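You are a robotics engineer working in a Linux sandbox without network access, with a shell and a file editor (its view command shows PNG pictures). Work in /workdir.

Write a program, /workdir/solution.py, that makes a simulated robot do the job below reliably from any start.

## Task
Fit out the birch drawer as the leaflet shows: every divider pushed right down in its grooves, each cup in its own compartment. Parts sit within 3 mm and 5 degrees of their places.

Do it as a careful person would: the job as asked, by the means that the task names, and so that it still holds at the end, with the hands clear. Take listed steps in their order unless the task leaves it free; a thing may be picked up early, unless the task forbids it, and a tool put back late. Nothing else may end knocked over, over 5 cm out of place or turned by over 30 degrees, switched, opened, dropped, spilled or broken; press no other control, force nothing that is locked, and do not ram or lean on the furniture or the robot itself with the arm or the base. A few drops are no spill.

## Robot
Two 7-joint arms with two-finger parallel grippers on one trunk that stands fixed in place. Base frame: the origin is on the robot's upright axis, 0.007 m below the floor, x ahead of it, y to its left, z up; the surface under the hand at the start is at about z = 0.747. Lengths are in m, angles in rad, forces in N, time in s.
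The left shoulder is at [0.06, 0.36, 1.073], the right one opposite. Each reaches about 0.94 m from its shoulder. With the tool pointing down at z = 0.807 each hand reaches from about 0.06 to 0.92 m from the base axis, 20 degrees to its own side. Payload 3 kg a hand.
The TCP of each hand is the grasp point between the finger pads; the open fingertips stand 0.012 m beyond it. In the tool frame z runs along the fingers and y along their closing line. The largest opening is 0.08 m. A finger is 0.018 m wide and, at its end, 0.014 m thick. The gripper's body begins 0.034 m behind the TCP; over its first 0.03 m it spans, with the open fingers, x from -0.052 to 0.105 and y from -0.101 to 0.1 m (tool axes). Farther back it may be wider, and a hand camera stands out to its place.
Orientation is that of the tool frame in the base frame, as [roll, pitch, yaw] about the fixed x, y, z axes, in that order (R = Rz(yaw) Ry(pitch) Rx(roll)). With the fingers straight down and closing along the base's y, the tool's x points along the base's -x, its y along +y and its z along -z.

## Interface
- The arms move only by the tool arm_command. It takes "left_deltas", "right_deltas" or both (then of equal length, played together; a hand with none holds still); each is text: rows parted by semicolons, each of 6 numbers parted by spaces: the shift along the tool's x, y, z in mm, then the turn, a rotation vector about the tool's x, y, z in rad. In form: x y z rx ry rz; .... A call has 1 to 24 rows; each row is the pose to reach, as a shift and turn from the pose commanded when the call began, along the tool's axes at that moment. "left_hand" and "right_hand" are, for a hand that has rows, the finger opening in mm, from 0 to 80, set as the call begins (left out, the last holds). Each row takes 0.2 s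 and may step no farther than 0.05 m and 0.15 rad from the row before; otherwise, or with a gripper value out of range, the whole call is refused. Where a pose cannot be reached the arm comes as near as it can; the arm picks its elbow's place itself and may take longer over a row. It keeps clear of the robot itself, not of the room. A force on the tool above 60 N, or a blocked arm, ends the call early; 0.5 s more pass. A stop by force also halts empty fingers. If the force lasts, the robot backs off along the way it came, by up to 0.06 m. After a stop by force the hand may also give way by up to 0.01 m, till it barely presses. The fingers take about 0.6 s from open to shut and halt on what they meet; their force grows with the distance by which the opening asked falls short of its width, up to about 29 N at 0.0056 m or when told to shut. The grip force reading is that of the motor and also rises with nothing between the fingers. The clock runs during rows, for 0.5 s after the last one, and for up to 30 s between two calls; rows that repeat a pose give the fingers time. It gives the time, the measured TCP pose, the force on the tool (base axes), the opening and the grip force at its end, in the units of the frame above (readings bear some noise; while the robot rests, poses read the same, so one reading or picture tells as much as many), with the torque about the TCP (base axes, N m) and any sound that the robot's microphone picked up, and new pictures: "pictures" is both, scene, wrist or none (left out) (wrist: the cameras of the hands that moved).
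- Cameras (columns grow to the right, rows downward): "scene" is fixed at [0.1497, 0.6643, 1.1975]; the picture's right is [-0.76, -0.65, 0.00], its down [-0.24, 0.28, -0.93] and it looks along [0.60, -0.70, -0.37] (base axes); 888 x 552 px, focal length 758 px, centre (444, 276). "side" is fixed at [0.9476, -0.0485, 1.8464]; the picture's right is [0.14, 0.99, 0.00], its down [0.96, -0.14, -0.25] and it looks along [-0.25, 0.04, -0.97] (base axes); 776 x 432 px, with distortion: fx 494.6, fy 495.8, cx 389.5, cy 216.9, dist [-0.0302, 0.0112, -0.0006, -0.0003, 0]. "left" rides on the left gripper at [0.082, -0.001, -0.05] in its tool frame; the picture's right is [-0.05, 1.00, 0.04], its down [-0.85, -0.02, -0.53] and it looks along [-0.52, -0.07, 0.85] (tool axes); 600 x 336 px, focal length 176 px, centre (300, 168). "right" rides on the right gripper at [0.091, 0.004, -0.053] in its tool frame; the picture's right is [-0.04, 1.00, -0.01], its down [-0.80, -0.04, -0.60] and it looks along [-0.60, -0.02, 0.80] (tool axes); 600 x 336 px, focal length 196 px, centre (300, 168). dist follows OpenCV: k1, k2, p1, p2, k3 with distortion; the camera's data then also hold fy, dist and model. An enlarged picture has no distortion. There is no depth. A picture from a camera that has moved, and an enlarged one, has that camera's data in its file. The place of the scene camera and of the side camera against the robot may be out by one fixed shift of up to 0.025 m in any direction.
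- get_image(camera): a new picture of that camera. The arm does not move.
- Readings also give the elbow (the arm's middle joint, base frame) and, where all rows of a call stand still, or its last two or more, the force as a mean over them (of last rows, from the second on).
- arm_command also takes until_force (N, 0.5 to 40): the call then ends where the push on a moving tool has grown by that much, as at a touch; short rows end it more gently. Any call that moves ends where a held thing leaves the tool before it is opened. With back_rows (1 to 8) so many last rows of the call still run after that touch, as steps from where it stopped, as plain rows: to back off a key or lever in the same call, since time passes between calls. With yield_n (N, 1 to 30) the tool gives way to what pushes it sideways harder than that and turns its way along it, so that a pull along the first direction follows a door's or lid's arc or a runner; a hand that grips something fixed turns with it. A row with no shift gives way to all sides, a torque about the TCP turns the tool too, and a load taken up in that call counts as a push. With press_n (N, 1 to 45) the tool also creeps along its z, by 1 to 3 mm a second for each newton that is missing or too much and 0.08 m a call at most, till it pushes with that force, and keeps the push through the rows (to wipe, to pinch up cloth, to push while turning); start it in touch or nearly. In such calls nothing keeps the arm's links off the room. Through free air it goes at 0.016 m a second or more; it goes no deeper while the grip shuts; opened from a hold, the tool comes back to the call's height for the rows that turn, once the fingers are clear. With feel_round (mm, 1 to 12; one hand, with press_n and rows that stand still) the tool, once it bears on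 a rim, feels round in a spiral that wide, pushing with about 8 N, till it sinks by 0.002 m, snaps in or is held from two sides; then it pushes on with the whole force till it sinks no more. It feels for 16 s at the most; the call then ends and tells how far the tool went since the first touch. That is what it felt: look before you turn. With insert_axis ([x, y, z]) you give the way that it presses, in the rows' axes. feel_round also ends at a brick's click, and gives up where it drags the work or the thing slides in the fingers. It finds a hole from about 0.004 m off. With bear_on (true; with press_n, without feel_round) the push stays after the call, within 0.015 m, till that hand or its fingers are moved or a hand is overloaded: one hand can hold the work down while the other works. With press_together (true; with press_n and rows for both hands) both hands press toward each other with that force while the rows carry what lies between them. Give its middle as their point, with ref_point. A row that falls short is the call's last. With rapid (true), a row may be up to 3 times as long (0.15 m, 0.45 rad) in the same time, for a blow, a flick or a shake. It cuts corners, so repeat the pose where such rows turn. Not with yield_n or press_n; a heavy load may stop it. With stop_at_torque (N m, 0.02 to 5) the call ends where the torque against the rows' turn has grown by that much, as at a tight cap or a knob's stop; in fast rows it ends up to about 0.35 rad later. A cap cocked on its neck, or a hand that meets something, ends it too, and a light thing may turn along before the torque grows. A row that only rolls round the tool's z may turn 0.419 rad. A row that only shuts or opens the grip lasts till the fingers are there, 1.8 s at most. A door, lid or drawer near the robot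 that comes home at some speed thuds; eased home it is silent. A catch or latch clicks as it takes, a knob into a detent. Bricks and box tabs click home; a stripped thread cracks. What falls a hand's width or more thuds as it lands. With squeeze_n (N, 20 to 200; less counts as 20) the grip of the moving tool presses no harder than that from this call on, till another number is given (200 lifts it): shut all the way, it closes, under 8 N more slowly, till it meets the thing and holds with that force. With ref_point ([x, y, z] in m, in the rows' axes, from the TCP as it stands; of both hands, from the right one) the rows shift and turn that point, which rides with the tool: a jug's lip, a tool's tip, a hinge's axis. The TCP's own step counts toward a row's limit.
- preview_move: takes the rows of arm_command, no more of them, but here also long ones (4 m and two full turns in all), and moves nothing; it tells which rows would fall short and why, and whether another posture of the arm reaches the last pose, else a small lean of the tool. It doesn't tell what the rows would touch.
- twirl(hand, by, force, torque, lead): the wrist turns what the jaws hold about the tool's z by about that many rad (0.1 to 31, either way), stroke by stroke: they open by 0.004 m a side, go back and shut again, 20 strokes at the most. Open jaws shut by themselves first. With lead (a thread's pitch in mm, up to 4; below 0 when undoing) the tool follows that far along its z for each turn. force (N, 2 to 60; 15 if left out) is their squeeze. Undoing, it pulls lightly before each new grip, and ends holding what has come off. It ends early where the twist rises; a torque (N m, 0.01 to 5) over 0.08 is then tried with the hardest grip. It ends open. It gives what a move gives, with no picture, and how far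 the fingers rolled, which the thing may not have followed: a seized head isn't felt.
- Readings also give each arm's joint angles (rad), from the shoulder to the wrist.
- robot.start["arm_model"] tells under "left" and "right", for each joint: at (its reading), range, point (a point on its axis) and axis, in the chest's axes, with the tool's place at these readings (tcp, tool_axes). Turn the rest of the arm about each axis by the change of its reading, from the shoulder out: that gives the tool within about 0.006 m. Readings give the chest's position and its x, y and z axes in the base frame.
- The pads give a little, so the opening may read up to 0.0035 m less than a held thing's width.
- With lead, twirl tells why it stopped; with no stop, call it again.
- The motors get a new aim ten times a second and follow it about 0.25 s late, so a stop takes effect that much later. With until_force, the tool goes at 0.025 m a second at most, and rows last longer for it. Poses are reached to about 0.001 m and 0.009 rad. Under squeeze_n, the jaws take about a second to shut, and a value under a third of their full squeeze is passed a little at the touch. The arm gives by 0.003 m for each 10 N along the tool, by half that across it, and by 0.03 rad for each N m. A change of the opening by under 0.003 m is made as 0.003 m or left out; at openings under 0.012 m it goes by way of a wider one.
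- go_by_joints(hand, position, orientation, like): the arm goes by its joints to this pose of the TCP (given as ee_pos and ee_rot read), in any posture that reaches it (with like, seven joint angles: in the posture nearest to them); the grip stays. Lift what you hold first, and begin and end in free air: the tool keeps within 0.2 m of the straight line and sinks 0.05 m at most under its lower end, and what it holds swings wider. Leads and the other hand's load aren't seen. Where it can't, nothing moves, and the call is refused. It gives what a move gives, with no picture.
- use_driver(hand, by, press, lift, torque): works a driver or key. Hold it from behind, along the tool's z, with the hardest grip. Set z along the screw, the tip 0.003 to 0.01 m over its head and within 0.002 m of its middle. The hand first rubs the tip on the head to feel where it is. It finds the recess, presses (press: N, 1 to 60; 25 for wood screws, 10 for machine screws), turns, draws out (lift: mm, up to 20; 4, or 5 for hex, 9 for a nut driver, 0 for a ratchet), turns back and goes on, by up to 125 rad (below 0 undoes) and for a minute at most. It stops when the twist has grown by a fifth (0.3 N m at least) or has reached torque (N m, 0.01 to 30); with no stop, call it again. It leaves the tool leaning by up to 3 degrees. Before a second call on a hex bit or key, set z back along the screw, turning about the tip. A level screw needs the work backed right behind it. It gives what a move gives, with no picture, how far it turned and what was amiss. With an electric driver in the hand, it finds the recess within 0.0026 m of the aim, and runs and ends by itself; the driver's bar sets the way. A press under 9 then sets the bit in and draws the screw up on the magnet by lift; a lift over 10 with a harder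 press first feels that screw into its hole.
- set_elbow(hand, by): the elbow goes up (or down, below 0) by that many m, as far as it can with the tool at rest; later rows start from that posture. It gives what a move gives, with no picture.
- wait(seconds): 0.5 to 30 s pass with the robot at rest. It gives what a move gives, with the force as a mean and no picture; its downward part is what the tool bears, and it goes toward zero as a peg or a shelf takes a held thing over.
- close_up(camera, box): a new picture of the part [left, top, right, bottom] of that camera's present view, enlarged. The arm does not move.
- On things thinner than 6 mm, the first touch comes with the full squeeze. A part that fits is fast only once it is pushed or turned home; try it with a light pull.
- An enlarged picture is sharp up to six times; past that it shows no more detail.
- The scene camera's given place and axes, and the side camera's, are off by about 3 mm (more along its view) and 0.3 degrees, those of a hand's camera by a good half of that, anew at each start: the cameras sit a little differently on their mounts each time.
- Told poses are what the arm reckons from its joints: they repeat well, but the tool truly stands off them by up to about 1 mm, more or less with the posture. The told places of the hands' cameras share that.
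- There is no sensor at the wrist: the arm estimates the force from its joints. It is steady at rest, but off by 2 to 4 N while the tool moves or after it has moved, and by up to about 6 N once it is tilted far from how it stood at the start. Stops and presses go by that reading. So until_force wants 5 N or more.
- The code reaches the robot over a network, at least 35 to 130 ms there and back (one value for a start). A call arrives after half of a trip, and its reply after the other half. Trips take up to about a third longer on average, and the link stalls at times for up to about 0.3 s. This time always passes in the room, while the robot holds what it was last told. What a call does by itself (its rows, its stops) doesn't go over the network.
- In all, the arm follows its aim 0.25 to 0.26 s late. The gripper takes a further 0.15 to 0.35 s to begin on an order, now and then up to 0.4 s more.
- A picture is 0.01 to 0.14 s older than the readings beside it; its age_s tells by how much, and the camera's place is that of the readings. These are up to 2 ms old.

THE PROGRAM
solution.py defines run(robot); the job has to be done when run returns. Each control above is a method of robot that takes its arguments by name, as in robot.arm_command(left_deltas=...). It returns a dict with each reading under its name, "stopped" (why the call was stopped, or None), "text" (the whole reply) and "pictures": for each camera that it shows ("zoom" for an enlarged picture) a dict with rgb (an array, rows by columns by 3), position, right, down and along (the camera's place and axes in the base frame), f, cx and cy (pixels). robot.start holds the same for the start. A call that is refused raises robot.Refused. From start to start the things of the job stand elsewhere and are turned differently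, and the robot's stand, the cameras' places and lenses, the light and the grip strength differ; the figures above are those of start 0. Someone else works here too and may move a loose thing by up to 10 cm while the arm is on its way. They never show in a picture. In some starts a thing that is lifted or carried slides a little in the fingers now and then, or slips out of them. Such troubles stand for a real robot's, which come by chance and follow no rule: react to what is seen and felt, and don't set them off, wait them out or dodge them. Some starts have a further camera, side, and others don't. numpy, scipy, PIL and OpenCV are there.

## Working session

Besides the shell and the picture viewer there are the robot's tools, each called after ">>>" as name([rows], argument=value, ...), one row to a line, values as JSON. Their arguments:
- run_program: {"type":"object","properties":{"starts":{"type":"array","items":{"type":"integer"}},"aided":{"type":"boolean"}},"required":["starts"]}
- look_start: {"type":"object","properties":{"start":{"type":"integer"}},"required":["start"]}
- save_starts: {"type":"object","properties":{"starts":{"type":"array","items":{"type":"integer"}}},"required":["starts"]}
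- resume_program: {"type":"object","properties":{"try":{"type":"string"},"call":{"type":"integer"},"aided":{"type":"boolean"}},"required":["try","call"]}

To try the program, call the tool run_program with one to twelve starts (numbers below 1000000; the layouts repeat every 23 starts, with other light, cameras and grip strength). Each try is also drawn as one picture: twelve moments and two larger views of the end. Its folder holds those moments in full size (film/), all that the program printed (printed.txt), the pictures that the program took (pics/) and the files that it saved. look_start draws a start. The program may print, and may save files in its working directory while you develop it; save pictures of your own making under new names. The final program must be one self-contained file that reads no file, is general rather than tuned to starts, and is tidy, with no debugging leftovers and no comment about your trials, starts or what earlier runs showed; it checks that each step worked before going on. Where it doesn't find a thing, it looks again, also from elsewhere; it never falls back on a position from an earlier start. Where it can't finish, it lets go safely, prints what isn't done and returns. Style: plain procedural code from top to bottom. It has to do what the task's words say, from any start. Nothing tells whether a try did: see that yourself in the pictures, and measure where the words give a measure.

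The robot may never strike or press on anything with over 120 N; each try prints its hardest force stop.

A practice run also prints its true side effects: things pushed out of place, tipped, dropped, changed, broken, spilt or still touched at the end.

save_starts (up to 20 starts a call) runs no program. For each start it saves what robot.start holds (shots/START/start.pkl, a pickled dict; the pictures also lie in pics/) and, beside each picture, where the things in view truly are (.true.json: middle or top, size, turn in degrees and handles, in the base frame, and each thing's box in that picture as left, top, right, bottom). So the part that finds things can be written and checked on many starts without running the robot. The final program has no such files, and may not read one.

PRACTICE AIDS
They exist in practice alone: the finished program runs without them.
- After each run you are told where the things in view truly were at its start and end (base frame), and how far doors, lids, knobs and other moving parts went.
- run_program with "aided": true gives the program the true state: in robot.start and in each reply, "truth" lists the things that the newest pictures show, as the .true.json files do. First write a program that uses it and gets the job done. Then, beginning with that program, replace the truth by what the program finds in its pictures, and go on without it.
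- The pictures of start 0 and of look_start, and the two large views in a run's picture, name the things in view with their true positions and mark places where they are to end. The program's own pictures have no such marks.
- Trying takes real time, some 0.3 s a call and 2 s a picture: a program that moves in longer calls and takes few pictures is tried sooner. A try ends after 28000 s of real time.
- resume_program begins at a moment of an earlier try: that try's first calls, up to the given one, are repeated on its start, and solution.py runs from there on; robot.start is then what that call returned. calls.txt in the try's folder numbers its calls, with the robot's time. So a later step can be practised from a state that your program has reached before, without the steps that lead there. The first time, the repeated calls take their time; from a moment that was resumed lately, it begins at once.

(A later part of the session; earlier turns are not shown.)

```bash
cd /workdir; cat src/20_vision.py; cat dev/resurvey.py; cat dev/debug.py
```

```text
# ---------------------------------------------------------------- shapes

def grooved_line(start, end, grooves):
    """Corners from start to end, with grooves cut to the left at these distances from the middle."""
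    start, end = np.array(start), np.array(end)
    along = (end - start) / norm(end - start)
    deep = np.array([-along[1], along[0]]) * GROOVE_DEPTH
    corners = [start]
    for at in sorted(grooves):
        near, far = ((start + end) / 2 + along * (at + side * GROOVE_WIDTH / 2) for side in (-1, 1))
        corners += [near, near + deep, far + deep, far]
    return corners


def ring(corners, z):
    points = np.c_[corners, np.full(len(corners), z)]
    return np.stack([points, np.roll(points, -1, 0)], 1)


def prism(corners, bottom, top):
    low, high = ring(corners, bottom), ring(corners, top)
    return np.concatenate([high, low, np.stack([low[:, 0], high[:, 0]], 1)])


def rectangle(x, y):
    return np.array([[-x, -y], [x, -y], [x, y], [-x, y]])


def make_shapes():
    """Edges and solid boxes of each kind of thing, about the middle of its underside."""
    columns, rows = COLUMN * np.array([-1.5, -0.5, 0.5, 1.5]), ROW * np.array([-1, 0, 1])
    shapes = {}
    for kind, grooves in (('rail', columns), ('grooved', rows), ('short', np.zeros(0))):
        x, y = LENGTH[kind] / 2, THICK / 2
        corners = grooved_line([-x, -y], [x, -y], grooves) + [[x, -y]] + grooved_line([x, y], [-x, y], grooves) + [[-x, y]]
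        starts, ends = np.r_[-x, grooves + GROOVE_WIDTH / 2], np.r_[grooves - GROOVE_WIDTH / 2, x]
        boxes = [[[a, -y, 0], [b, y, HEIGHT]] for a, b in zip(starts, ends)]
        boxes.append([[-x, GROOVE_DEPTH - y, 0], [x, y - GROOVE_DEPTH, HEIGHT]])
        shapes[kind] = {'edges': prism(corners, 0, HEIGHT), 'boxes': np.array(boxes)}

    a, b, top = DRAWER_DEPTH / 2, DRAWER_WIDTH / 2, DRAWER_HEIGHT
    x, y = a - WALL, b - WALL
    sides = np.r_[GROOVED_X + rows, RAIL_X]
    inner = (grooved_line([-x, -y], [-x, y], columns) + grooved_line([-x, y], [x, y], sides)
             + grooved_line([x, y], [x, -y], columns) + grooved_line([x, -y], [-x, -y], -sides))
    boxes = [[[-a, -b, 0], [a, b, FLOOR]]]
    for side in (-1, 1):
        boxes.append([[side * (x + GROOVE_DEPTH), -b, 0], [side * a, b, top]])
        boxes.append([[-a, side * (y + GROOVE_DEPTH), 0], [a, side * b, top]])
        for u, v in zip(np.r_[-b, columns + GROOVE_WIDTH / 2], np.r_[columns - GROOVE_WIDTH / 2, b]):
            boxes.append([[side * x, u, 0], [side * a, v, top]])
        for u, v in zip(np.r_[-a, sides + GROOVE_WIDTH / 2], np.r_[sides - GROOVE_WIDTH / 2, a]):
            boxes.append([[u, side * y, 0], [v, side * b, top]])
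    outer = prism(rectangle(a, b), 0, top)
    shapes['drawer'] = {'edges': np.concatenate([outer, prism(inner, FLOOR, top)]), 'boxes': np.sort(boxes, 1)}

    angles = np.linspace(0, 2 * np.pi, 48, endpoint=False)
    circle = np.c_[np.cos(angles), np.sin(angles)]
    rings = ((CUP_RADIUS, CUP_HEIGHT), (CUP_RADIUS - CUP_WALL, CUP_HEIGHT), (CUP_RADIUS - 0.0006, 0.0006))
    shapes['cup'] = {'edges': np.concatenate([ring(circle * radius, z) for radius, z in rings]),
                     'boxes': np.array([[[-u, -v, 0], [u, v, CUP_HEIGHT]] for u, v in circle[2:11:2] * CUP_RADIUS])}

    y, z = LEAFLET_WIDTH / 2, LEAFLET_HEIGHT
    shapes['leaflet'] = {'edges': np.roll(ring([[-y, 0], [y, 0], [y, z], [-y, z]], 0), 1, 2), 'boxes': np.array([[[0, -y, 0], [0.1, y, z]]])}
    return shapes


SHAPES = make_shapes()


def shape(kind, scale=None):
    scale = 1 if kind == 'leaflet' else scale or S['scale']
    return SHAPES[kind]['edges'] * scale, SHAPES[kind]['boxes'] * scale


def skin(kind, count=300):
    """Points all over a thing's hull, and the normals there."""
    hull = ConvexHull(shape(kind)[0][:, 0])
    triangles = hull.points[hull.simplices]
    areas = np.cumsum(norm(np.cross(*np.diff(triangles, axis=1).swapaxes(0, 1)), axis=1))
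    pick = np.searchsorted(areas, (np.arange(count) + 0.5) / count * areas[-1])
    shares = np.diff(np.sort(np.outer(np.arange(count), [0.7549, 0.5698]) % 1), prepend=0, append=1)
    return (shares[..., None] * triangles[pick]).sum(1), hull.equations[pick, :3]


def along_edges(edges, counts):
    """So many evenly spread points on each edge, and the edge's direction at each."""
    index = np.repeat(np.arange(len(edges)), counts)
    share = (np.arange(len(index)) - np.repeat(np.cumsum(counts) - counts, counts) + 0.5) / counts[index]
    run = (edges[:, 1] - edges[:, 0])[index]
    return edges[index, 0] + run * share[:, None], run / norm(run, axis=1, keepdims=True)


def finger_boxes(width):
    parts = ((0, 0.0145, -0.007, 0.0105), (0.005, 0.021, -0.017, -0.008), (0.011, 0.027, -0.035, -0.017))
    return np.sort([[[-0.0095, side * (width / 2 + inner), back], [0.0095, side * (width / 2 + outer), front]]
                    for side in (-1, 1) for inner, outer, back, front in parts], 1)


def hand_boxes(width):
    """Boxes round all that the hand hides from its camera, in the tool's axes."""
    body = [[[-0.022, -0.102, -0.11], [0.022, 0.102, -0.034]], [[-0.052, -0.018, -0.08], [-0.022, 0.018, -0.034]]]
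    return np.concatenate([body, finger_boxes(width) + [[-0.001], [0.001]]])


# ---------------------------------------------------------------- pictures

def eye_of(picture):
    axes = Rotation.from_matrix(np.c_[picture['right'], picture['down'], picture['along']]).as_matrix()
    return pose(picture['position'], axes)


def project(view, points):
    """Pixel places of points, counted so that the first pixel's middle is 0."""
    local = carry(inv(view['eye']), points)
    return local[..., :2] / np.maximum(local[..., 2:], 1e-4) * view['f'] + view['centre'] - 0.5


def in_frame(view, pixels, margin=0):
    return ((pixels > margin) & (pixels < np.array(view['image'].shape[1::-1]) - 1 - margin)).all(-1)


def read_pixels(image, pixels):
    flat = np.clip(pixels, -10, 10000).astype(np.float32).reshape(len(pixels), -1, 2)
    values = cv2.remap(image, flat, None, cv2.INTER_LINEAR, borderMode=cv2.BORDER_REPLICATE)
    return values.reshape(pixels.shape[:-1] + image.shape[2:])


def solid(thing):
    return thing['T'], shape(thing['kind'])[1]


def free_sight(view, points, solids):
    """The share of the way to each point that is clear of the camera's own hand and the solids."""
    share = np.ones(len(points))
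    for T, boxes in list(solids) + view['blinds']:
        eye = carry(inv(T), view['eye'][:3, 3])
        rays, met = carry(inv(T), points) - eye + 1e-12, np.arange(len(points))
        for group in (np.array([[boxes[:, 0].min(0), boxes[:, 1].max(0)]]), boxes):
            low, high = ((bound - eye).T[..., None] / rays[met].T[:, None] for bound in (group[:, 0] + 0.0001, group[:, 1] - 0.0001))
            enter, leave = np.minimum(low, high).max(0), np.maximum(low, high).min(0)
            first = np.where((enter < leave) & (leave > 0), enter, 1).min(0)
            met, first = met[first < 1], first[first < 1]
        share[met] = np.minimum(share[met], first)
    return share


def hidden(view, points, solids):
    return free_sight(view, points, solids) < 1


def depth_map(view, solids):
    """For every second pixel: how deep, up to a metre, the view is free."""
    v, u = np.mgrid[:view['image'].shape[0]:2, :view['image'].shape[1]:2] + 0.5
    rays = np.c_[(np.c_[u.ravel(), v.ravel()] - view['centre']) / view['f'], np.ones(u.size)]
    return free_sight(view, carry(view['eye'], rays), solids).reshape(u.shape)


def hues(view, colours):
    """The cells, by redness, blueness and brightness, of these colours; the drawer's own is the same for both cameras."""
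    logs = np.log((colours + 1) / S['camera'][view['hand']]['tint'])
    cells = np.clip(logs @ [[25, 0, 1], [-25, -25, 1], [0, 25, 1]] + [30, 30, 9], 0, np.subtract(HUES, 1))
    return np.ravel_multi_index(np.moveaxis(cells.astype(int), -1, 0), HUES)


def edge_field(image, blur=0.8):
    """Edges as doubled directions (cos, sin), nearly 1 long on the crest of any clear edge."""
    image = cv2.GaussianBlur(image, (0, 0), blur)
    gx, gy = (cv2.Scharr(image, cv2.CV_32F, *order) / 32 for order in ((1, 0), (0, 1)))
    field = np.dstack([(gx * gx - gy * gy).sum(2), (2 * gx * gy).sum(2)])
    power = norm(field, axis=2) + 1e-9
    strength = np.sqrt(power)
    crest = cv2.dilate(strength, np.ones((3, 3), np.uint8))
    weight = (strength / crest) ** 2 * strength / (strength + 2.5)
    return (field * (weight / power)[..., None]).astype(np.float32)


def doubled(directions):
    """Doubled direction of the normal to lines with these directions."""
    angle = 2 * np.arctan2(directions[..., 1], directions[..., 0])
    return -np.stack([np.cos(angle), np.sin(angle)], -1)


def detect(views, outline, z, centre, half, yaws, pitch, count=1, solids=()):
    """Best places (score, x, y, yaw) for a level outline at height z, within `half` of the centre."""
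    radius = int(norm(outline[..., :2], axis=2).max() / pitch) + 2
    xs, ys = (c + pitch * np.arange(-int(h / pitch) - radius, int(h / pitch) + radius + 1) for c, h in zip(centre, half))
    grid = np.dstack(np.broadcast_arrays(xs[None], ys[:, None], z))
    total, number = 0, 0.2
    for view in views:
        pixels, rays = project(view, grid), view['eye'][:3, 3] - grid
        coarse = grid[::3, ::3]
        seen = in_frame(view, pixels[::3, ::3], 4)
        seen[seen] = ~hidden(view, coarse[seen], solids)
        weight = (cv2.resize(seen.astype(np.float32), grid.shape[1::-1]) > 0.9) * (rays[..., 2] / norm(rays, axis=2)) ** 4
        shrink = pitch * view['f'] / rays[0, 0, 2]
        image = cv2.GaussianBlur(np.float32(view['image']), (0, 0), 0.3 * shrink if shrink > 1.3 else 0.1)
        total += edge_field(read_pixels(image, pixels), 0.6) * (weight * read_pixels(view['unclaimed'], pixels))[..., None]
        number += weight
    field = (total / number[..., None]).astype(np.float32)

    lengths = norm(outline[:, 1] - outline[:, 0], axis=1)
    counts = np.ceil(lengths / (0.25 * pitch)).astype(int)
    points, directions = along_edges(outline, counts)
    weights = np.repeat(lengths / counts, counts)
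    lengthwise = np.abs(directions[:, 0]) > 0.707
    best, best_yaw = np.zeros((2, len(ys) - 2 * radius, len(xs) - 2 * radius))
    for yaw in yaws:
        R = turn(UP * yaw)
        cells = np.rint(points @ R.T / pitch).astype(int) + radius
        score = 1
        for group in (lengthwise, ~lengthwise):
            kernel = np.zeros((2 * radius + 1, 2 * radius + 1, 2), np.float32)
            marks = doubled(directions[group] @ R.T) * (weights[group] / weights[group].sum())[:, None]
            np.add.at(kernel, (cells[group, 1], cells[group, 0]), marks)
            score = score * np.maximum(cv2.matchTemplate(field, kernel, cv2.TM_CCORR) + 0.02, 0)
        best_yaw[score > best] = yaw
        best = np.maximum(best, score)
    rows, columns = np.nonzero(best == cv2.dilate(best, np.ones((5, 5), np.uint8)))
    order = np.argsort(-best[rows, columns])[:count]
    return [(np.sqrt(best[r, c]), xs[c + radius], ys[r + radius], best_yaw[r, c]) for r, c in zip(rows[order], columns[order])]


def visible_marks(view, edges, T, solids, spacing=4.0):
    """Points and directions, a few pixels apart, on those edges of a thing at T that the view shows."""
    lengths = norm(edges[:, 1] - edges[:, 0], axis=1)
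    nearest = norm(carry(T, edges.mean(1)) - view['eye'][:3, 3], axis=1)
    counts = np.clip(lengths * view['f'] / nearest / spacing + 0.3, 1, 250).astype(int)
    points, directions = along_edges(edges, counts)
    pixels = project(view, carry(T, points))
    stride = norm(project(view, carry(T, points + directions * np.repeat(lengths / np.maximum(counts, 1), counts)[:, None])) - pixels, axis=1)
    keep = in_frame(view, pixels, 4) & (np.diff(np.floor(np.cumsum(np.minimum(stride / spacing, 1))), prepend=0) > 0)
    keep[keep] = ~hidden(view, carry(T, points[keep]), solids)
    return points[keep], directions[keep]


def find_edges(view, points, directions, reach):
    """For points on edges: how far off, in pixels, the picture has edges, how strong they are,
    and by how many pixels each point's edge moves with the point."""
    pixels = project(view, points)
    tangent = project(view, points + 1e-4 * directions) - pixels
    tangent /= norm(tangent, axis=1, keepdims=True) + 1e-12
    normal = tangent[:, ::-1] * [-1, 1]
    slope = np.stack([((project(view, points + 1e-5 * axis) - pixels) * normal).sum(1) / 1e-5 for axis in np.eye(3)], 1)
    steps = np.arange(-reach - 1.5, reach + 1.6, 0.5)
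    spots = pixels[:, None, None] + steps[:, None, None] * normal[:, None, None] + np.array([[-1.2], [0], [1.2]]) * tangent[:, None, None]
    profile = read_pixels(view['smooth'], spots).mean(2)
    rise = norm(profile[:, 2:] - profile[:, :-2], axis=2)
    before, here, after = rise[:, :-2], rise[:, 1:-1], rise[:, 2:]
    crest = (here > before) & (here >= after) & (here > 2.0)
    offsets = steps[2:-2] + 0.25 * (after - before) / np.maximum(2 * here - before - after, 1e-6)
    return np.where(crest, offsets, 0), np.where(crest, here, 0), slope


def fit_edges(views, edges, boxes, T, give, reach=3.0, solids=()):
    """Moves a shape from T till its edges lie on those in the views. `give` tells how far it may
    shift and turn along its own axes, and grow. Gives pose, growth and the share of edges found."""
    give = np.array(give, float) + 1e-9
    moved, growth, share = np.zeros(7), 1.0, 0.0
    for width in (reach, max(0.6 * reach, 1.5), 1.5, 1.0):
        offsets, strengths, slopes = [], [], []
        for view in views:
            points, directions = visible_marks(view, edges * growth, T, list(solids) + [(T, boxes * growth)])
            if len(points):
                offset, strength, slope = find_edges(view, carry(T, points), directions @ T[:3, :3].T, np.ceil(2 * width))
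                slope = slope @ T[:3, :3]
                offsets.append(offset)
                strengths.append(strength)
                slopes.append(np.c_[slope, np.cross(points, slope), (points * slope).sum(1)])
        if sum(map(len, offsets)) < 12:
            return T, growth, 0.0
        offsets, strengths, J = np.vstack(offsets), np.vstack(strengths), np.vstack(slopes) * give
        trust = strengths / (strengths + 6)
        step, each = np.zeros(7), np.arange(len(J))
        for _ in range(5):
            misses = offsets - (J @ step)[:, None]
            merit = trust / (1 + (misses / width) ** 2) ** 2
            pick = merit.argmax(1)
            weight = merit[each, pick] * 4 / width ** 2
            step = np.linalg.solve(J.T @ (J * weight[:, None]) + np.eye(7), J.T @ (weight * offsets[each, pick]) - moved)
        moved += step
        T = T @ pose((step * give)[:3], turn((step * give)[3:6]))
        growth *= 1 + step[6] * give[6]
        share = ((np.abs(misses) < 0.9) & (strengths > 2.5)).any(1).mean()
    return T, growth, share


def agreement(view, T, points, directions, shifts=0):
    """For each mark of a thing at T: nearly 1 where the view has an edge that runs its way."""
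    tangents = project(view, carry(T, points + 1e-4 * directions)) - project(view, carry(T, points))
    return (read_pixels(view['field'], project(view, carry(T, points + shifts))) * doubled(tangents)).sum(-1)


def best_shift(views, edges, boxes, T, shifts, solids=()):
    """The score and the pose, among T shifted along its own axes, whose edges lie best on those in the views."""
    total, count = np.zeros(len(shifts)), 1e-9
    for view in views:
        points, directions = visible_marks(view, edges, T, list(solids) + [(T, boxes)], spacing=8.0)
        if len(points):
            total, count = total + agreement(view, T, points, directions, shifts[:, None]).sum(1), count + len(points)
    return total.max() / count, T @ pose(shifts[total.argmax()])


def softened(view, blur):
    return dict(view, field=cv2.GaussianBlur(view['field'], (0, 0), blur))


def read_chart(view, chart, points):
    """What a chart of every second pixel holds for each point, given in the camera's axes; 0 for those out of sight."""
    depth, (rows, columns) = np.maximum(points[..., 2, :], 1e-4), view['depth'].shape
    u, v = ((points[..., k, :] / depth * view['f'] + view['centre'][k]).astype(int) // 2 for k in (0, 1))
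    seen = (u >= 0) & (u < columns) & (v >= 0) & (v < rows)
    cells = (v * columns + u) * seen
    return view[chart].take(cells) * (seen & (depth < view['depth'].take(cells) + 0.002))


def lattice(halves, step):
    axes = [np.arange(-round(half / step), round(half / step) + 1) * step for half in halves]
    return np.stack(np.meshgrid(*axes), -1).reshape(-1, 3)
# resurvey.py RUN[:CALL] ... : replays the surveys after the drops
exec(open('/workdir/dev/cases.py').read())
LOG=[]
def log(*a): LOG.append(a)
def replay(d, call):
    _,vs,after=survey_after(d,0); V(after); S['hues']={}; first=[V(v,False) for v in vs[:13]]; learn_colours(first); keep=S['hues'],S['camera']
    before,vs,_=survey_after(d,call); V(before); things=loose(); V(vs[0]); S['hues'],S['camera']=keep; S['typical']={}; S['random']=np.random.default_rng(0); S.setdefault('dragged',[])
    n=15-len(fitted()); S['things']+=things; it=iter(vs); seen=[]
    for t in S['things']: t.pop('held',None)
    def look_down(targets):
        out=[V(next(it),False) for _ in targets]; seen.extend(out); LOG.append(('look',)); return out
    globals()['look_down']=look_down; LOG.clear()
    survey()
    return seen,truth_of(vs)
def match(kind,T,truth):
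    c=[t for t in truth if t['kind']==kind]
    if not c: return None,99
    t=min(c,key=lambda t:norm(centre(kind,T)-t['centre'])); return t,norm(centre(kind,T)-t['centre'])*1000
if __name__=='__main__':
  for a in sys.argv[1:]:
    run,*c=a.split(':'); d=loadrun(run)
    for call,kind in [(int(x),'') for x in c] or drops(run):
        t0=time.time(); views,truth=replay(d,call); out=[]; it=iter(loose()); stage=0; low=1
        for a in LOG:
            stage+=a[0]=='look'
            if a[0]=='   hollow' and (stage>1 or a[2]>a[1]): out.append('hollow %.0f %.0f'%a[1:])
            if a[0]=='   found':
                th=next(it); t,e=match(th['kind'],th['T'],truth)
                if stage>1 or e>4: out.append('%s%s ev %s err %.1f tilt %s/%s'%(th['kind'],'' if stage>1 else '(1)',a[2],e,a[5],t and t['tilt']))
                else: low=min(low,float(a[2]))
        print(run,call,kind,out,'low',low,'missing',[k for k in COUNT if missing(k)],'%.0fs'%(time.time()-t0),flush=True)
        pickle.dump(dict(S),open('/workdir/dev/found_%s_%d.pkl'%(run,call),'wb'))


# ---- development hooks
import pickle, time, traceback
np.set_printoptions(precision=2, suppress=True, linewidth=200)
DBG = {'views': [], 'calls': 0, 'truth': {}, 'notes': []}
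class Spy:
    def __init__(self, robot): self.r = robot; self.start = robot.start
    def __getattr__(self, name):
        f = getattr(self.r, name)
        if name == 'Refused': return f
        def call(**kw):
            r = f(**kw); DBG['calls'] += 1
            t = r.get('text', '')
            if name in ('arm_command', 'wait', 'go_by_joints'):
                extra = [l for l in t.split('\n') if l.strip() and not l.startswith(('time_s', 'left_', 'right_', 'chest', 'left joints', 'right joints', 'hardest', 'stops so far'))]
                if r.get('stopped') or len(' '.join(extra)) > DBG.get('plain', 0): log('REPLY', r.get('stopped'), ' | '.join(extra)[:300])
            if 'left_elbow' in r: DBG.setdefault('trace', []).append((DBG['calls'], name, kw, {k: v for k, v in r.items() if k not in ('pictures', 'truth')}, [f.name for f in traceback.extract_stack()[5:-1]]))
            if 'truth' in r: DBG['last_truth'] = r['truth']
            return r
        return call
def log(*a): print('[%d]' % DBG['calls'], *a, flush=True)
_snap = snap
def snap(hand, *a, **k):
    v = _snap(hand, *a, **k)
    DBG['views'].append(dict({key: v[key] for key in ('f', 'centre', 'eye', 'tool', 'blinds')}, png=cv2.imencode('.png', v['image'].astype(np.uint8))[1], hand=hand, call=DBG['calls'],
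                             by=traceback.extract_stack()[-2].name, width=opening(hand), truth=DBG.get('last_truth'),
                             state=dict(pickle.loads(pickle.dumps({key: S[key] for key in S if key not in ('robot', 'reading', 'typical', 'hues', 'first views')})), typical={}, hues=S['hues'])))
    return v
KIND = {'long drawer rail': 'rail', 'grooved divider': 'grooved', 'short divider': 'short'}
def things_from_truth(truth):
    out = []
    for t in truth:
        k = KIND.get(t['name'], 'cup' if 'organizer cup' in t['name'] else None)
        if k:
            z = S['table'] + (0 if k == 'cup' else FLOOR * S['scale'])
            out.append(dict(kind=k, name=t['name'].replace('organizer ', ''), T=upright(*t['centre'][:2], z, yaw_of(S['drawer']['T']) if k == 'cup' else np.radians(t['yaw']))))
    return out
def dump():
    pickle.dump(dict(views=DBG['views'], notes=DBG['notes'], trace=DBG.get('trace'), model=S['robot'].start.get('arm_model'), truth=S['robot'].start.get('truth'), state={key: S[key] for key in S if key not in ('robot', 'reading', 'first views')}), open('data.pkl', 'wb'))
def scene_zoom(P, k, name):
    c = S['robot'].start['pictures']['scene']
    u, v = project(dict(eye=eye_of(c), f=c['f'], centre=np.array([c['cx'], c['cy']])), np.array(P))
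    H, W = c['rgb'].shape[:2]; w, h = W / k, H / k
    l = min(max(u - w / 2, 0), W - w); t = min(max(v - h / 2, 0), H - h)
    cv2.imwrite(name + '.png', S['robot'].close_up(camera='scene', box=[l, t, l + w, t + h])['pictures']['zoom']['rgb'][:, :, ::-1])
def mm(A, B):
    a, b = gap(A, B); return np.r_[a, b] * 1000
def ends_at(goal, hand, thing, half, high, low):
    return (carry(inv(goal) @ tool(hand) @ thing['held'], [[half, 0, 0], [-half, 0, 0]]) - [[half, 0, high], [-half, 0, low]]).ravel() * 1000
def off(thing):
    c = [np.array(t['centre'][:2]) - thing['T'][:2, 3] for t in (DBG.get('last_truth') or []) + (S['robot'].start.get('truth') or []) if KIND.get(t['name'], t['name'][-3:]) == thing['kind']]
    return min(c, key=norm) * 1000 if c else None
def truth_now():
    r = S['robot'].get_image(camera='scene')
    old = S['robot'].start.get('truth') or []
    return [(t['name'], t['centre'], t['yaw'], t['tilt']) for t in r.get('truth') or [] if not any(norm(np.subtract(t['centre'], o['centre'])) < 0.002 for o in old)
            and not any(norm(np.subtract(t['centre'][:2], f['T'][:2, 3])) < 0.004 for f in fitted())]
def tell(p):
    return '%s cost %.1f span %.0f %s pitch %.2f roll %.2f' % (p['hand'], p['cost'], p['span'] * 1000, p['grip'][:3, 3] * 1000, np.arcsin(np.clip(p['hold'][1 if 0.03 < p['span'] < 0.05 else 2, 0], -1, 1)), norm(gap(p['grip'], p['hold'])[1]))
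```

```bash
cd /workdir; cat src/40_plan.py; cat src/10_motion.py; cat dev/cases.py; cat dev/rb.sh; cat dev/f.sh; ls; ls tries 2>/dev/null | tail -30
```

```text
# ---------------------------------------------------------------- planning

def box_points(boxes, spacing=0.011):
    points = []
    for low, high in boxes:
        axes = [np.linspace(a, b, int(np.ceil((b - a) / spacing)) + 1) for a, b in zip(low, high)]
        points.append(np.stack(np.meshgrid(*axes), -1).reshape(-1, 3))
    return np.concatenate(points)


def hand_points(hand, width):
    """Points all over the parts of the hand and its camera that could meet something."""
    body = [[[-0.018, -0.101, -0.032], [0.018, 0.101, -0.032]], [[-0.029, -0.103, -0.056], [0.029, 0.103, -0.056]],
            [[-0.053, -0.016, -0.08], [-0.032, 0.016, -0.043]]]
    body += [[[-0.02, y, -0.095], [0.02, y, -0.05]] for y in (-0.104, 0.104)]
    camera = carry(S['camera'][hand]['mount'], box_points([[[-0.015, -0.015, -0.028], [0.015, 0.015, 0]]]))
    return np.concatenate([box_points(body), box_points(finger_boxes(width)), camera])


def distances(points, solids, most):
    """How far each point keeps from the solids, up to `most`; below 0 inside them."""
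    least = np.full(len(points), float(most))
    for T, boxes in solids:
        local, (low, high) = T[:3, :3].T @ points.T + inv(T)[:3, 3:], boxes.transpose(1, 2, 0)[..., None]
        near = np.maximum(low.min(1) - local, local - high.max(1)).max(0) < most
        local = local.compress(near, 1)[:, None]
        least[near] = np.minimum(least[near], np.maximum(low - local, local - high).max(0).min(0))
    return least


def clearance(points, solids, most=None):
    """How far the points keep from the solids: up to `most` or else their height over the table."""
    return distances(points, solids, most or points[:, 2].min() - S['table']).min()


def fitted():
    return [thing for thing in S['things'] if 'place' in thing]


def loose():
    return [thing for thing in S['things'] if 'place' not in thing]


def others(thing):
    return [S['drawer'], S['leaflet']] + [each for each in S['things'] if each is not thing]


def solids_but(thing):
    return [solid(each) for each in others(thing)]


def choices(*values):
    return [grid.ravel() for grid in np.meshgrid(*values)]


def both_ways(values):
    return np.union1d(values, np.negative(values))


def tip_depth(pitch):
    """How far the fingertips' lowest corner lies under the TCP."""
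    return 0.0105 * np.cos(pitch) + 0.009 * abs(np.sin(pitch))


# A set of grips is: their costs, the width between the pads, the tool in the thing's axes
# as the fingers shut, and the tool in these axes once the thing hangs free between the pads.

def edge_grips(kind, depths=(0.01, 0.005, 0.001), rolled=True):
    """Grips on a board's faces, over its upper edge."""
    rolls = np.arange(17) / 20 if kind == 'rail' else np.arange(5) / 10
    offset, depth, yaw, pitch, roll = choices(both_ways(GRIP_OFFSETS[kind]), depths, [0, np.pi], np.arange(-9, 10) / 10, both_ways(rolls * rolled))
    at = np.c_[offset * S['scale'] * np.cos(yaw), np.zeros(len(yaw)), HEIGHT * S['scale'] - depth]
    cost = 50 * abs(offset + 0.002) + 4 * abs(pitch) + 15 * abs(roll) + 30 * np.maximum(abs(roll) - 0.4, 0) + (0.01 - depth) ** 2 * 25000
    return cost, THICK * S['scale'], pose(at, tool_axes(yaw, pitch, roll)), pose(at, tool_axes(yaw, pitch))


def flat_grips(kind, plain=False):
    """Grips on the long edges of a lying board; the cheapest leave room for the other hand."""
    pitches = np.arange(-8, 17 if kind == 'short' else 9) / 10
    ways = ([0.007], both_ways([0, 0.3, 0.6]), [0]) if plain else ([0.012, 0.007, 0.005, 0.0035], pitches, both_ways([0, 0.1, 0.2]))
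    offset, yaw, depth, pitch, roll = choices(both_ways(GRIP_OFFSETS[kind][:5]), [0, np.pi], *ways)
    height = (THICK - HEIGHT / 2 * abs(roll)) * S['scale'] - depth + tip_depth(pitch)
    at = np.c_[offset * S['scale'] * np.cos(yaw), np.zeros(len(yaw)), height]
    cost = 50 * abs(offset - (0.022 if kind == 'short' else 0.058)) + 4 * abs(pitch - (0.7 if kind == 'short' else 0))
    cost += 15 * abs(roll) + np.interp(depth, [0.0035, 0.007, 0.012], [4.2, 0, 1])
    return cost, HEIGHT * S['scale'], *(inv(laid_down(kind)) @ pose(at, tool_axes(yaw, pitch, lean)) for lean in (roll, 0))


def lengthwise_grips():
    """Grips on the ends of a short board that lies or leans between dividers; the hand sinks the last bit by touch."""
    level = choices([0], [0, 0.12, -0.12], np.arange(-3, 4) / 50, np.arange(5) / 1000, [0, 0.01, -0.01])
    steep = choices(np.arange(-8, 9) / 5, [0, 0.12, -0.12], [0, 0.1, -0.1], [0.01], [0])
    pitch, skew, roll, depth, across = np.tile(np.hstack([level, steep]), 2)
    yaw = np.repeat([np.pi / 2, -np.pi / 2], len(pitch) // 2)
    at = np.c_[0 * yaw, across + 0.018 * np.sin(pitch) * np.sin(yaw), THICK * S['scale'] - depth + tip_depth(pitch)]
    poses = pose(at, tool_axes(yaw + skew, pitch, roll)), pose(at, tool_axes(yaw, pitch)) @ pose(0.004 * UP)
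    cost = 1200 * np.maximum(0.004 - depth, 0) + 40 * abs(roll) + 50 * abs(across) + 12 * abs(skew)
    return cost, LENGTH['short'] * S['scale'], *(inv(laid_down('short')) @ T for T in poses)


def rim_grips(most_pitch, most_roll=0.0):
    """Grips on a cup's wall, with the tool leaning by no more than that along the wall and across it."""
    pitches, rolls = (both_ways(np.arange(0, most + 0.01, 0.1)) for most in (most_pitch, most_roll))
    angle, yaw, pitch, roll = choices(np.radians(np.arange(0, 360, 15)), [-np.pi / 2, np.pi / 2], pitches, rolls)
    at = np.c_[np.c_[np.cos(angle), np.sin(angle)] * (CUP_RADIUS - CUP_WALL / 2), np.full(len(angle), CUP_HEIGHT - 0.002)] * S['scale']
    return 4 * abs(pitch) + 12 * abs(roll), CUP_WALL + 0.001, *(pose(at, tool_axes(angle + yaw, pitch, lean)) for lean in (roll, 0))


def body_grips():
    """Grips round the outside of a cup, from above, from the side and from below."""
    yaw, pitch = choices(np.radians(np.arange(0, 360, 15)), np.arange(-24, 25) / 10)
    height = np.interp(abs(pitch), [1.0, np.pi - 1.0], [CUP_HEIGHT - 0.013, 0.013]) * S['scale']
    grip = pose(height[:, None] * UP, tool_axes(yaw, pitch)) @ pose(-0.003 * UP)
    return 2 * abs(pitch), 2 * CUP_RADIUS * S['scale'], grip, grip


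def end_grips():
    """Grips on the rim and the bottom of a lying cup; the shallow ones serve between dividers."""
    angle, yaw, depth = choices(np.radians(np.arange(0, 360, 5)), [0, np.pi], [0.019, 0.0105, 0.009, 0.007])
    grip = pose(np.zeros((len(angle), 3)), turn(angle[:, None] * UP)) @ inv(laid_down('cup'))
    grip = grip @ pose(UP * (2 * CUP_RADIUS * S['scale'] + tip_depth(0) - depth[:, None]), tool_axes(yaw))
    return 300 * (0.019 - depth), CUP_HEIGHT * S['scale'], grip, grip


def alike(thing, goal):
    """The poses in which a thing looks as it does at the goal; the long rail is swung round only high in the air."""
    poses = [goal @ upright(0, 0, 0, angle) for angle in np.radians(np.arange(0, 360, 15 if thing['kind'] == 'cup' else 180))]
    free = thing['kind'] != 'rail' or thing['T'][2, 3] > carrying_height()
    return [T for T in poses if free or T[:3, 0] @ thing['T'][:3, 0] >= 0]


def strain(hand, T):
    """A cost for a stretched arm, a wound-up or bent-back wrist, a steeply leaning tool and a near wall; endless out of reach."""
    _, distance, roll = posture(hand, T)
    excess = [distance - 0.68, abs(roll - ROLL_MIDDLE[hand]) - 2.3, -0.1 - bend(hand, T), T[..., 2, 2] + 0.7, 0.05 - wall_room(T)]
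    return np.where(reaches(hand, T), 0.2 * abs(roll) + np.tensordot([30, 2, 20, 10, 60], np.maximum(excess, 0), 1), np.inf)


def crowding(hand, T):
    """An endless cost where tool or wrist come near the other arm as it is parked."""
    tip, wrist = T[..., :2, 3], T[..., :2, 3] - WRIST_BACK * T[..., :2, 2]
    idle, shoulder = parked(other(hand))[:2, 3], S['shoulder'][other(hand)][:2]
    near = (norm(tip - idle, axis=-1) < 0.28) | (norm(wrist - idle, axis=-1) < 0.24) | (norm(wrist - shoulder, axis=-1) < 0.27)
    return np.where(near, np.inf, 0)


def best_plan(thing, grips, goals, limit, T=None):
    """The cheapest way, under the limit, to take a thing (as if it were at T) and to bring it to one of the goals,
    unless these are None. None if there is no way."""
    kind, around = thing['kind'], solids_but(thing)
    ends = np.reshape([end for goal in goals or [] for end in alike(thing, goal)], (-1, 4, 4))
    costs, span, closings, holds = grips
    T = thing['T'] if T is None else T
    starts, best = T @ closings, None
    play, margin = (0.006, 0.0003) if span > 0.06 and kind == 'short' else (TAKING_PLAY[kind], 0.002)
    widths = np.minimum(span + play + 0.025 * norm((closings - holds)[:, :3, 1], axis=1) * (span < 0.02), 0.08).round(4)
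    for hand in HANDS:
        body = cache(partial(hand_points, hand))
        cost = costs + strain(hand, starts) / 2 + crowding(hand, starts) + 4 * abs(starts[:, 2, 1]) * (kind == 'cup')
        for failed in S['failed']:
            cost += 6 * ((norm(starts[:, :3, 3] - failed[:3, 3], axis=1) < 0.011) & (starts[:, :3, 0] @ failed[:3, 0] > 0.9))
        for i in np.argsort(cost):
            if cost[i] >= limit:
                break
            points = carry(starts[i], body(widths[i]))
            if points[:, 2].min() < S['table'] + 0.001 or any(clearance(points, [each], 0.01) < margin for each in around):
                continue
            if any(clearance(points - back * (T @ holds[i])[:3, 2], around, 0.01) < margin / 2 for back in (0.006, 0.012, 0.024, 0.04)):
                continue
            plan = {'hand': hand, 'span': span, 'width': widths[i], 'grip': closings[i], 'hold': holds[i]}
            if goals is None:
                limit, best = cost[i], dict(plan, cost=cost[i])
            stops = ends @ holds[i]
            ending = np.where(reaches(hand, stops, STRETCH - 0.02), strain(hand, stops) + crowding(hand, stops), np.inf)
            for k in np.argsort(ending):
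                if cost[i] + ending[k] < limit and clearance(carry(stops[k], body(span + LEAVING_PLAY[kind])), around) > 0.0025:
                    limit, best = cost[i] + ending[k], dict(plan, goal=ends[k], cost=cost[i] + ending[k])
    return best


def rest_places(thing, lying=False):
    """Free places on the table, in front of the drawer, where a thing can be stood or laid and taken afresh."""
    farthest = min(corners('drawer', S['drawer']['T'])[:, 0].min() - (0.115 if lying else 0.06), 0.47)
    spots = [upright(max(x, NEAREST), y, S['table'], np.pi / 2) for y in (0, 0.08, -0.08, 0.16, -0.16, 0.24, -0.24) for x in (farthest, 0.36)]
    points = box_points(shape(thing['kind'])[1])
    spots = [T for T in spots if clearance(carry(T, points), solids_but(thing), 0.05) > 0.04]
    return [T @ upright(0, 0, 0, yaw) @ laid_down(thing['kind']) for T in spots for yaw in (0, np.pi)] if lying else spots


def resting_costs(hand, places, grip):
    places = np.reshape(places, (-1, 4, 4))
    return strain(hand, places @ grip) + crowding(hand, places @ grip) + 8 * abs(places[:, 1, 3])


def passing(giver, thing):
    """How the other hand can take over a board that is held flat: the board's pose in the air,
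    its pose in the giver's hand, and the taker's grip. None if there is no room for both hands."""
    kind, taker = thing['kind'], other(giver)
    yaw, pitch, roll, y = choices(np.radians(np.arange(0, 360, 15)), both_ways([0, 0.4 * (kind == 'short')]), [0.6, 0.8, 1.0], [-0.08, 0, 0.08])
    airs = pose(np.c_[0 * y + 0.52, y, 0 * y + S['table'] + 0.21], Rotation.from_euler('ZYX', np.c_[yaw, pitch, roll]).as_matrix())
    costs, span, grips, _ = edge_grips(kind, [0.01], False)
    places = [T @ upright(0, 0, 0, yaw) for T in rest_places(thing) for yaw in (0, np.pi)]
    costs += [resting_costs(taker, places, grip).min(initial=np.inf) for grip in grips]
    widths = {giver: thing['span'] + LEAVING_PLAY[kind], taker: span + 0.016}
    points = {hand: hand_points(hand, widths[hand]) for hand in HANDS}
    least, best = np.inf, None
    for held in (thing['held'], flipped(kind, thing['held'], 1)):
        for cost, grip in zip(costs, grips):
            tools = {giver: inv(held), taker: grip}
            room = min(clearance(carry(tools[hand], points[hand]), [(tools[other(hand)], hand_boxes(widths[other(hand)]))], 0.05) for hand in HANDS)
            if room < 0.006:
                continue
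            apart = abs(carry(tools[giver], -0.07 * UP)[0] - carry(grip, -0.07 * UP)[0])
            total = cost / 2 + 5 * abs(pitch) - 50 * min(room, 0.025) - 60 * min(apart, 0.11) - 0.5 * airs[:, :3, 0] @ (tool(giver) @ held)[:3, 0]
            for hand in HANDS:
                T = airs @ tools[hand]
                arm, _, wound = posture(hand, T)
                crossing = 0.12 - side_of(hand) * (arm + S['shoulder'][hand])[:, 1]
                total += strain(hand, T) + 0.5 * abs(wound - ROLL_MIDDLE[hand]) + np.maximum(0.35 - bend(hand, T), 0) * 5 + np.maximum(crossing, 0) * 30
            if total.min() < least:
                least, best = total.min(), (airs[total.argmin()], held, grip)
    return best


def leaflet():
    """The leaflet's steps: name, kind and place in the drawer's axes."""
    steps = [('rail', 'rail', RAIL_X, 0, np.pi / 2)]
    steps += [('grooved divider', 'grooved', GROOVED_X, COLUMN * k, 0) for k in (1.5, 0.5, -0.5, -1.5)]
    steps += [('back divider', 'short', BACK_X, COLUMN * k, 0) for k in (1.5, 0.5, -0.5)]
    steps += [('cross divider', 'short', GROOVED_X + ROW * row, COLUMN * k, np.pi / 2) for row, k in ((0, 2), (1, 1), (-1, -1), (0, -2))]
    steps += [(name, 'cup', BACK_X, COLUMN * k, 0) for name, k in (('white cup', 2), ('blue cup', 1), ('red cup', 0))]
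    return [(name, kind, upright(*np.array([x, y, FLOOR]) * S['scale'], yaw)) for name, kind, x, y, yaw in steps]

# ---------------------------------------------------------------- poses

def turn(vector):
    return Rotation.from_rotvec(vector).as_matrix()


def pose(position, axes=np.eye(3)):
    T = np.zeros(np.shape(position)[:-1] + (4, 4))
    T[..., :3, :3], T[..., :3, 3], T[..., 3, 3] = axes, position, 1
    return T


def upright(x, y, z, yaw):
    return pose([x, y, z], turn(UP * yaw))


def carry(T, points):
    return np.asarray(points, float) @ T[:3, :3].T + T[:3, 3]


def shifted(T, shift):
    return pose(T[:3, 3] + shift, T[:3, :3])


def at_height(T, z):
    return shifted(T, UP * (z - T[2, 3]))


def yaw_of(T):
    return np.arctan2(T[1, 0], T[0, 0])


def wrap(angle, period=2 * np.pi):
    return (angle + period / 2) % period - period / 2


def gap(A, B):
    """Shift and turn that lead from pose A to pose B, in A's axes."""
    D = inv(A) @ B
    return D[:3, 3], Rotation.from_matrix(D[:3, :3]).as_rotvec()


def between(A, B, share):
    shift, spin = gap(A, B)
    return A @ pose(shift * share, turn(spin * share))


def tool_axes(yaw, pitch=0.0, roll=0.0):
    """Fingers down, the camera facing along yaw; a positive pitch lifts the camera."""
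    angles = np.stack(np.broadcast_arrays(yaw, roll, pitch), -1)
    return Rotation.from_euler('ZXY', angles).as_matrix() * [-1, 1, -1]


# ---------------------------------------------------------------- arms

def other(hand):
    return HANDS[hand == 'left']


def side_of(hand):
    return 1 if hand == 'left' else -1


def posture(hand, T):
    """For a tool pose, or a stack of them: the way from shoulder to wrist, its length, and the last joint's roll."""
    z = T[..., :3, 2]
    arm = T[..., :3, 3] - WRIST_BACK * z - S['shoulder'][hand]
    inward = (arm * z).sum(-1, keepdims=True) * z - arm
    inward /= norm(inward, axis=-1, keepdims=True)
    arm += WRIST_OUT * inward
    roll = np.arctan2((inward * T[..., :3, 1]).sum(-1), (inward * T[..., :3, 0]).sum(-1))
    return arm, norm(arm, axis=-1), wrap(roll - ROLL_MIDDLE[hand]) + ROLL_MIDDLE[hand]


def bend(hand, T):
    """The sine of the angle by which the tool points under the line of the forearm."""
    arm, distance, _ = posture(hand, T)
    corner = np.arccos(np.minimum((distance ** 2 + FOREARM ** 2 - UPPER_ARM ** 2) / (2 * distance * FOREARM), 1))
    dip = corner + FOREARM_KINK - np.arcsin(arm[..., 2] / distance)
    outward = (T[..., :2, 2] * arm[..., :2]).sum(-1) / norm(arm[..., :2], axis=-1)
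    return -outward * np.sin(dip) - T[..., 2, 2] * np.cos(dip)


def wall_room(T):
    """How far hand and wrist keep from the wall."""
    plane = S['wall'] @ T
    return (plane[..., :3] @ HAND_BALLS[:, :3].T - HAND_BALLS[:, 3]).min(-1) + plane[..., 3]


def off_wall(T, room):
    return shifted(T, S['wall'][:3] * max(room - wall_room(T), 0))


def reaches(hand, T, stretch=STRETCH):
    arm, distance, roll = posture(hand, T)
    free = (arm[..., 2] + S['shoulder'][hand][2] > S['table'] + 0.14) & (T[..., 2, 2] < -0.35) & (wall_room(T) > 0.008)
    return (0.26 < distance) & (distance < stretch) & (abs(roll - ROLL_MIDDLE[hand]) < ROLL_SPAN) & free


def tool(hand):
    reading = S['reading']
    return pose(reading[hand + '_ee_pos'], Rotation.from_euler('xyz', reading[hand + '_ee_rot']).as_matrix())


def opening(hand):
    return S['reading'][hand + '_grip_width']


def send(hand, poses, width=None, touching=False, **options):
    """One call with a row for each pose. True if all rows ran."""
    aim = S['aim'][hand]
    rows = []
    for T in poses:
        shift, spin = gap(aim, T)
        rows.append(' '.join('%.5f' % v for v in np.r_[shift * 1000, spin]))
    if width is not None:
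        options[hand + '_hand'] = float(np.clip(width * 1000, 0, 80))
    options[hand + '_deltas'] = '; '.join(rows)
    reading = S['reading'] = S['robot'].arm_command(**options)
    whole = reading['stopped'] is None and 'out of reach' not in reading['text']
    S['overloads'][hand] = (S['overloads'][hand] + 1) * any(word in reading['text'] for word in ('passed its limit', 'was blocked'))
    if not whole or 'press_n' in options:
        S['aim'][hand], S['trust'][hand] = tool(hand), 0
    elif touching:
        S['aim'][hand] = poses[-1]
    else:
        # The commanded pose is not told: it is averaged from where the free arm comes to rest.
        astray = norm(gap(poses[-1], tool(hand))[0]) > 0.004
        S['trust'][hand] = 1 if astray else min(S['trust'][hand] + 1, 5)
        S['aim'][hand] = between(poses[-1], tool(hand), 1 / S['trust'][hand])
    if S['overloads'][hand] == 3:
        raise Stuck('the %s arm is caught on something' % hand)
    return whole


def move(hand, *waypoints, step=0.045, rest=0, **options):
    """Straight lines through the waypoints, then `rest` rows at rest. True if it got there."""
    poses = [S['aim'][hand]]
    for T in waypoints:
        start = poses[-1]
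        shift, spin = gap(start, T)
        count = max(1, int(np.ceil(max(norm(shift) / step, norm(spin) / 0.125))))
        poses += [between(start, T, (i + 1) / count) for i in range(count)]
    poses = poses[1:] + poses[-1:] * rest
    for first in range(0, len(poses), 24):
        if not send(hand, poses[first:first + 24], **options):
            return False
    return True


def come_in(hand):
    """A hand that starts far out to its side may hang beyond a low wall: it rises, and feels its way round to the front, elbow first."""
    start, shoulder = tool(hand), S['shoulder'][hand] * [1, 1, 0]
    x, y, _ = start[:3, 3] + [0.07, 0, 0] - shoulder
    if side_of(hand) * y < 0.25:
        return
    arc = [pose(shoulder + turn(UP * yaw) @ [np.hypot(x, y), 0, S['table'] + 0.45], start[:3, :3]) for yaw in np.linspace(np.arctan2(y, x), 0, 6)]
    S['reading'] = S['robot'].set_elbow(hand=hand, by=-0.04)
    for goal in arc:
        move(hand, goal, until_force=15)
        if S['reading']['stopped']:
            raise Stuck('the %s hand cannot be brought to the table' % hand)


def twisted(hand):
    return abs(S['reading'][hand + '_joint angles'][2]) > 0.75


def straighten(hand, height):
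    """Move by move the elbow drifts out, where there may be a wall, and the upper arm twists.
    This undoes both, the twist only in free air at that height. False if the arm was stopped."""
    x, y, _ = posture(hand, tool(hand))[0]
    if abs((S['reading'][hand + '_elbow'] - S['shoulder'][hand]) @ [-y, x, 0]) > 0.06 * np.hypot(x, y):
        S['reading'] = S['robot'].set_elbow(hand=hand, by=0.2)
    if not twisted(hand):
        return True
    if S['aim'][hand][2, 3] < height - 0.002 and not move(hand, at_height(S['aim'][hand], height)):
        return False
    reading = S['reading']
    joints = reading[hand + '_joint angles']
    like = [float(-side_of(hand) * np.arctan2(y, x)), float(joints[1] * np.cos(joints[2])), 0, *joints[3:]]
    try:
        S['reading'] = S['robot'].go_by_joints(hand=hand, position=reading[hand + '_ee_pos'], orientation=reading[hand + '_ee_rot'], like=like)
    except S['robot'].Refused:
        log('UNTWIST REFUSED', joints)
        return True
    log('   untwist', hand, np.array(joints), np.array(S['reading'][hand + '_joint angles']), mm(S['aim'][hand], tool(hand)))
    S['aim'][hand], S['trust'][hand] = tool(hand), 0
    return S['reading']['stopped'] is None


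def travel(hand, goal, height, rest=0, width=None):
    """Up to the height, across with the wrist turning the way its joint allows, and down to the goal."""
    start = S['aim'][hand]
    ends = [at_height(T, max(T[2, 3], height)) for T in (start, goal)]
    yaws, leans = [], []
    for T in ends:
        lean = Rotation.align_vectors([T[:3, 2]], [-UP])[0]
        yaw = yaw_of(pose(np.zeros(3), -lean.as_matrix().T @ T[:3, :3]))
        dx, dy, _ = T[:3, 3] - S['shoulder'][hand]
        unwound = np.arctan2(dy, dx) + posture(hand, T)[2]
        yaws.append(unwound + wrap(yaw - unwound))
        leans.append(lean.as_rotvec())
    sweep = np.hypot(yaws[1] - yaws[0], norm(leans[1] - leans[0]))
    count = max(1, int(np.ceil(max(norm(ends[1][:3, 3] - ends[0][:3, 3]) / 0.044, sweep / 0.115))))
    waypoints = ends[:1] if start[2, 3] < height - 0.002 else []
    for share in np.linspace(0, 1, count + 1)[1:]:
        position, yaw, lean = ((1 - share) * a + share * b for a, b in ([T[:3, 3] for T in ends], yaws, leans))
        waypoints.append(off_wall(pose(position, turn(lean) @ tool_axes(yaw)), 0.025))
    while straighten(hand, height):
        leg = 3 if twisted(hand) else 8
        if len(waypoints) < leg + 4:
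            return move(hand, *waypoints, goal, rest=rest, width=width)
        if not move(hand, *waypoints[:leg], width=width, touching=True):
            break
        del waypoints[:leg]
    return False
# the surveys that followed a drop: (run, first views+things, later views, state, truth)
exec(open('/workdir/dev/lib.py').read())
import re
KIND = {'long drawer rail': 'rail', 'grooved divider': 'grooved', 'short divider': 'short'}
def off(t): return ''
def centre(kind,T): return carry(T,[0,0,(CUP_HEIGHT if kind=='cup' else HEIGHT)/2*S['scale']])
def drops(run):
    return [(int(a),b) for a,b in re.findall(r'\[(\d+)\] DROP (\w+)',open('/workdir/runs/%s/printed.txt'%run).read())]
def survey_after(d,call):
    vs=d['views']; i=[k for k,v in enumerate(vs) if v['call']>call and v['by']=='look_down'][0]; j=i
    while j<len(vs) and vs[j]['by']=='look_down' and j-i<30: j+=1
    return vs[i-1],vs[i:j],vs[min(j,len(vs)-1)]
def truth_of(vs):
    tr={(t['name'],)+tuple(np.round(t['centre'],2)):dict(t,kind=KIND.get(t['name'],'cup')) for v in vs for t in v['truth'] or [] if t['name'] in KIND or 'organizer cup' in t['name']}
    return list(tr.values())
#!/bin/bash
# rb.sh RUN CALL probe : build with the state saved at that call's view
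cd /workdir && python3 - "$1" "$2" <<'P'
import sys,pickle,base64,zlib
d=pickle.load(open('/workdir/runs/%s/data.pkl'%sys.argv[1],'rb'))
v=[v for v in d['views'] if v['call']<=int(sys.argv[2])][-1]; print('state from',v['call'],v['by'])
open('/workdir/dev/state.py','w').write('''
import base64, zlib
STATE=%r
def restore(robot):
    S.update(pickle.loads(zlib.decompress(base64.b64decode(STATE)))); S.update(robot=Spy(robot), reading=robot.start, overloads=dict(left=0, right=0)); DBG['calls']=%s; S['empty'] = []
    for h in HANDS:
        if norm(gap(S['aim'][h], tool(h))[0]) > 0.005: S['aim'][h], S['trust'][h] = tool(h), 0
'''%(base64.b64encode(zlib.compress(pickle.dumps(dict(v['state'],typical={k:(x*(x>0.001)).astype('float16').astype('float32') for k,x in v['state']['typical'].items()})))),sys.argv[2]))
P
cat dev/state.py $3 > /tmp/probe.py; dev/build.sh /tmp/probe.py
f () 
{ 
    awk -v a=$2 -v b=$3 '{n=$1; gsub(/[][]/,"",n); if (n+0>=a && n+0<=b || $0 ~ /looking/ && p) {print; p=1} else p=0}' runs/$1/printed.txt | sed 's/  */ /g; s/; the commanded pose.*//; s/organizer //g' | cut -c1-${W:-130}
}
f "$@"
dev
old
pics
runs
shots
solution.py
src
start0
```

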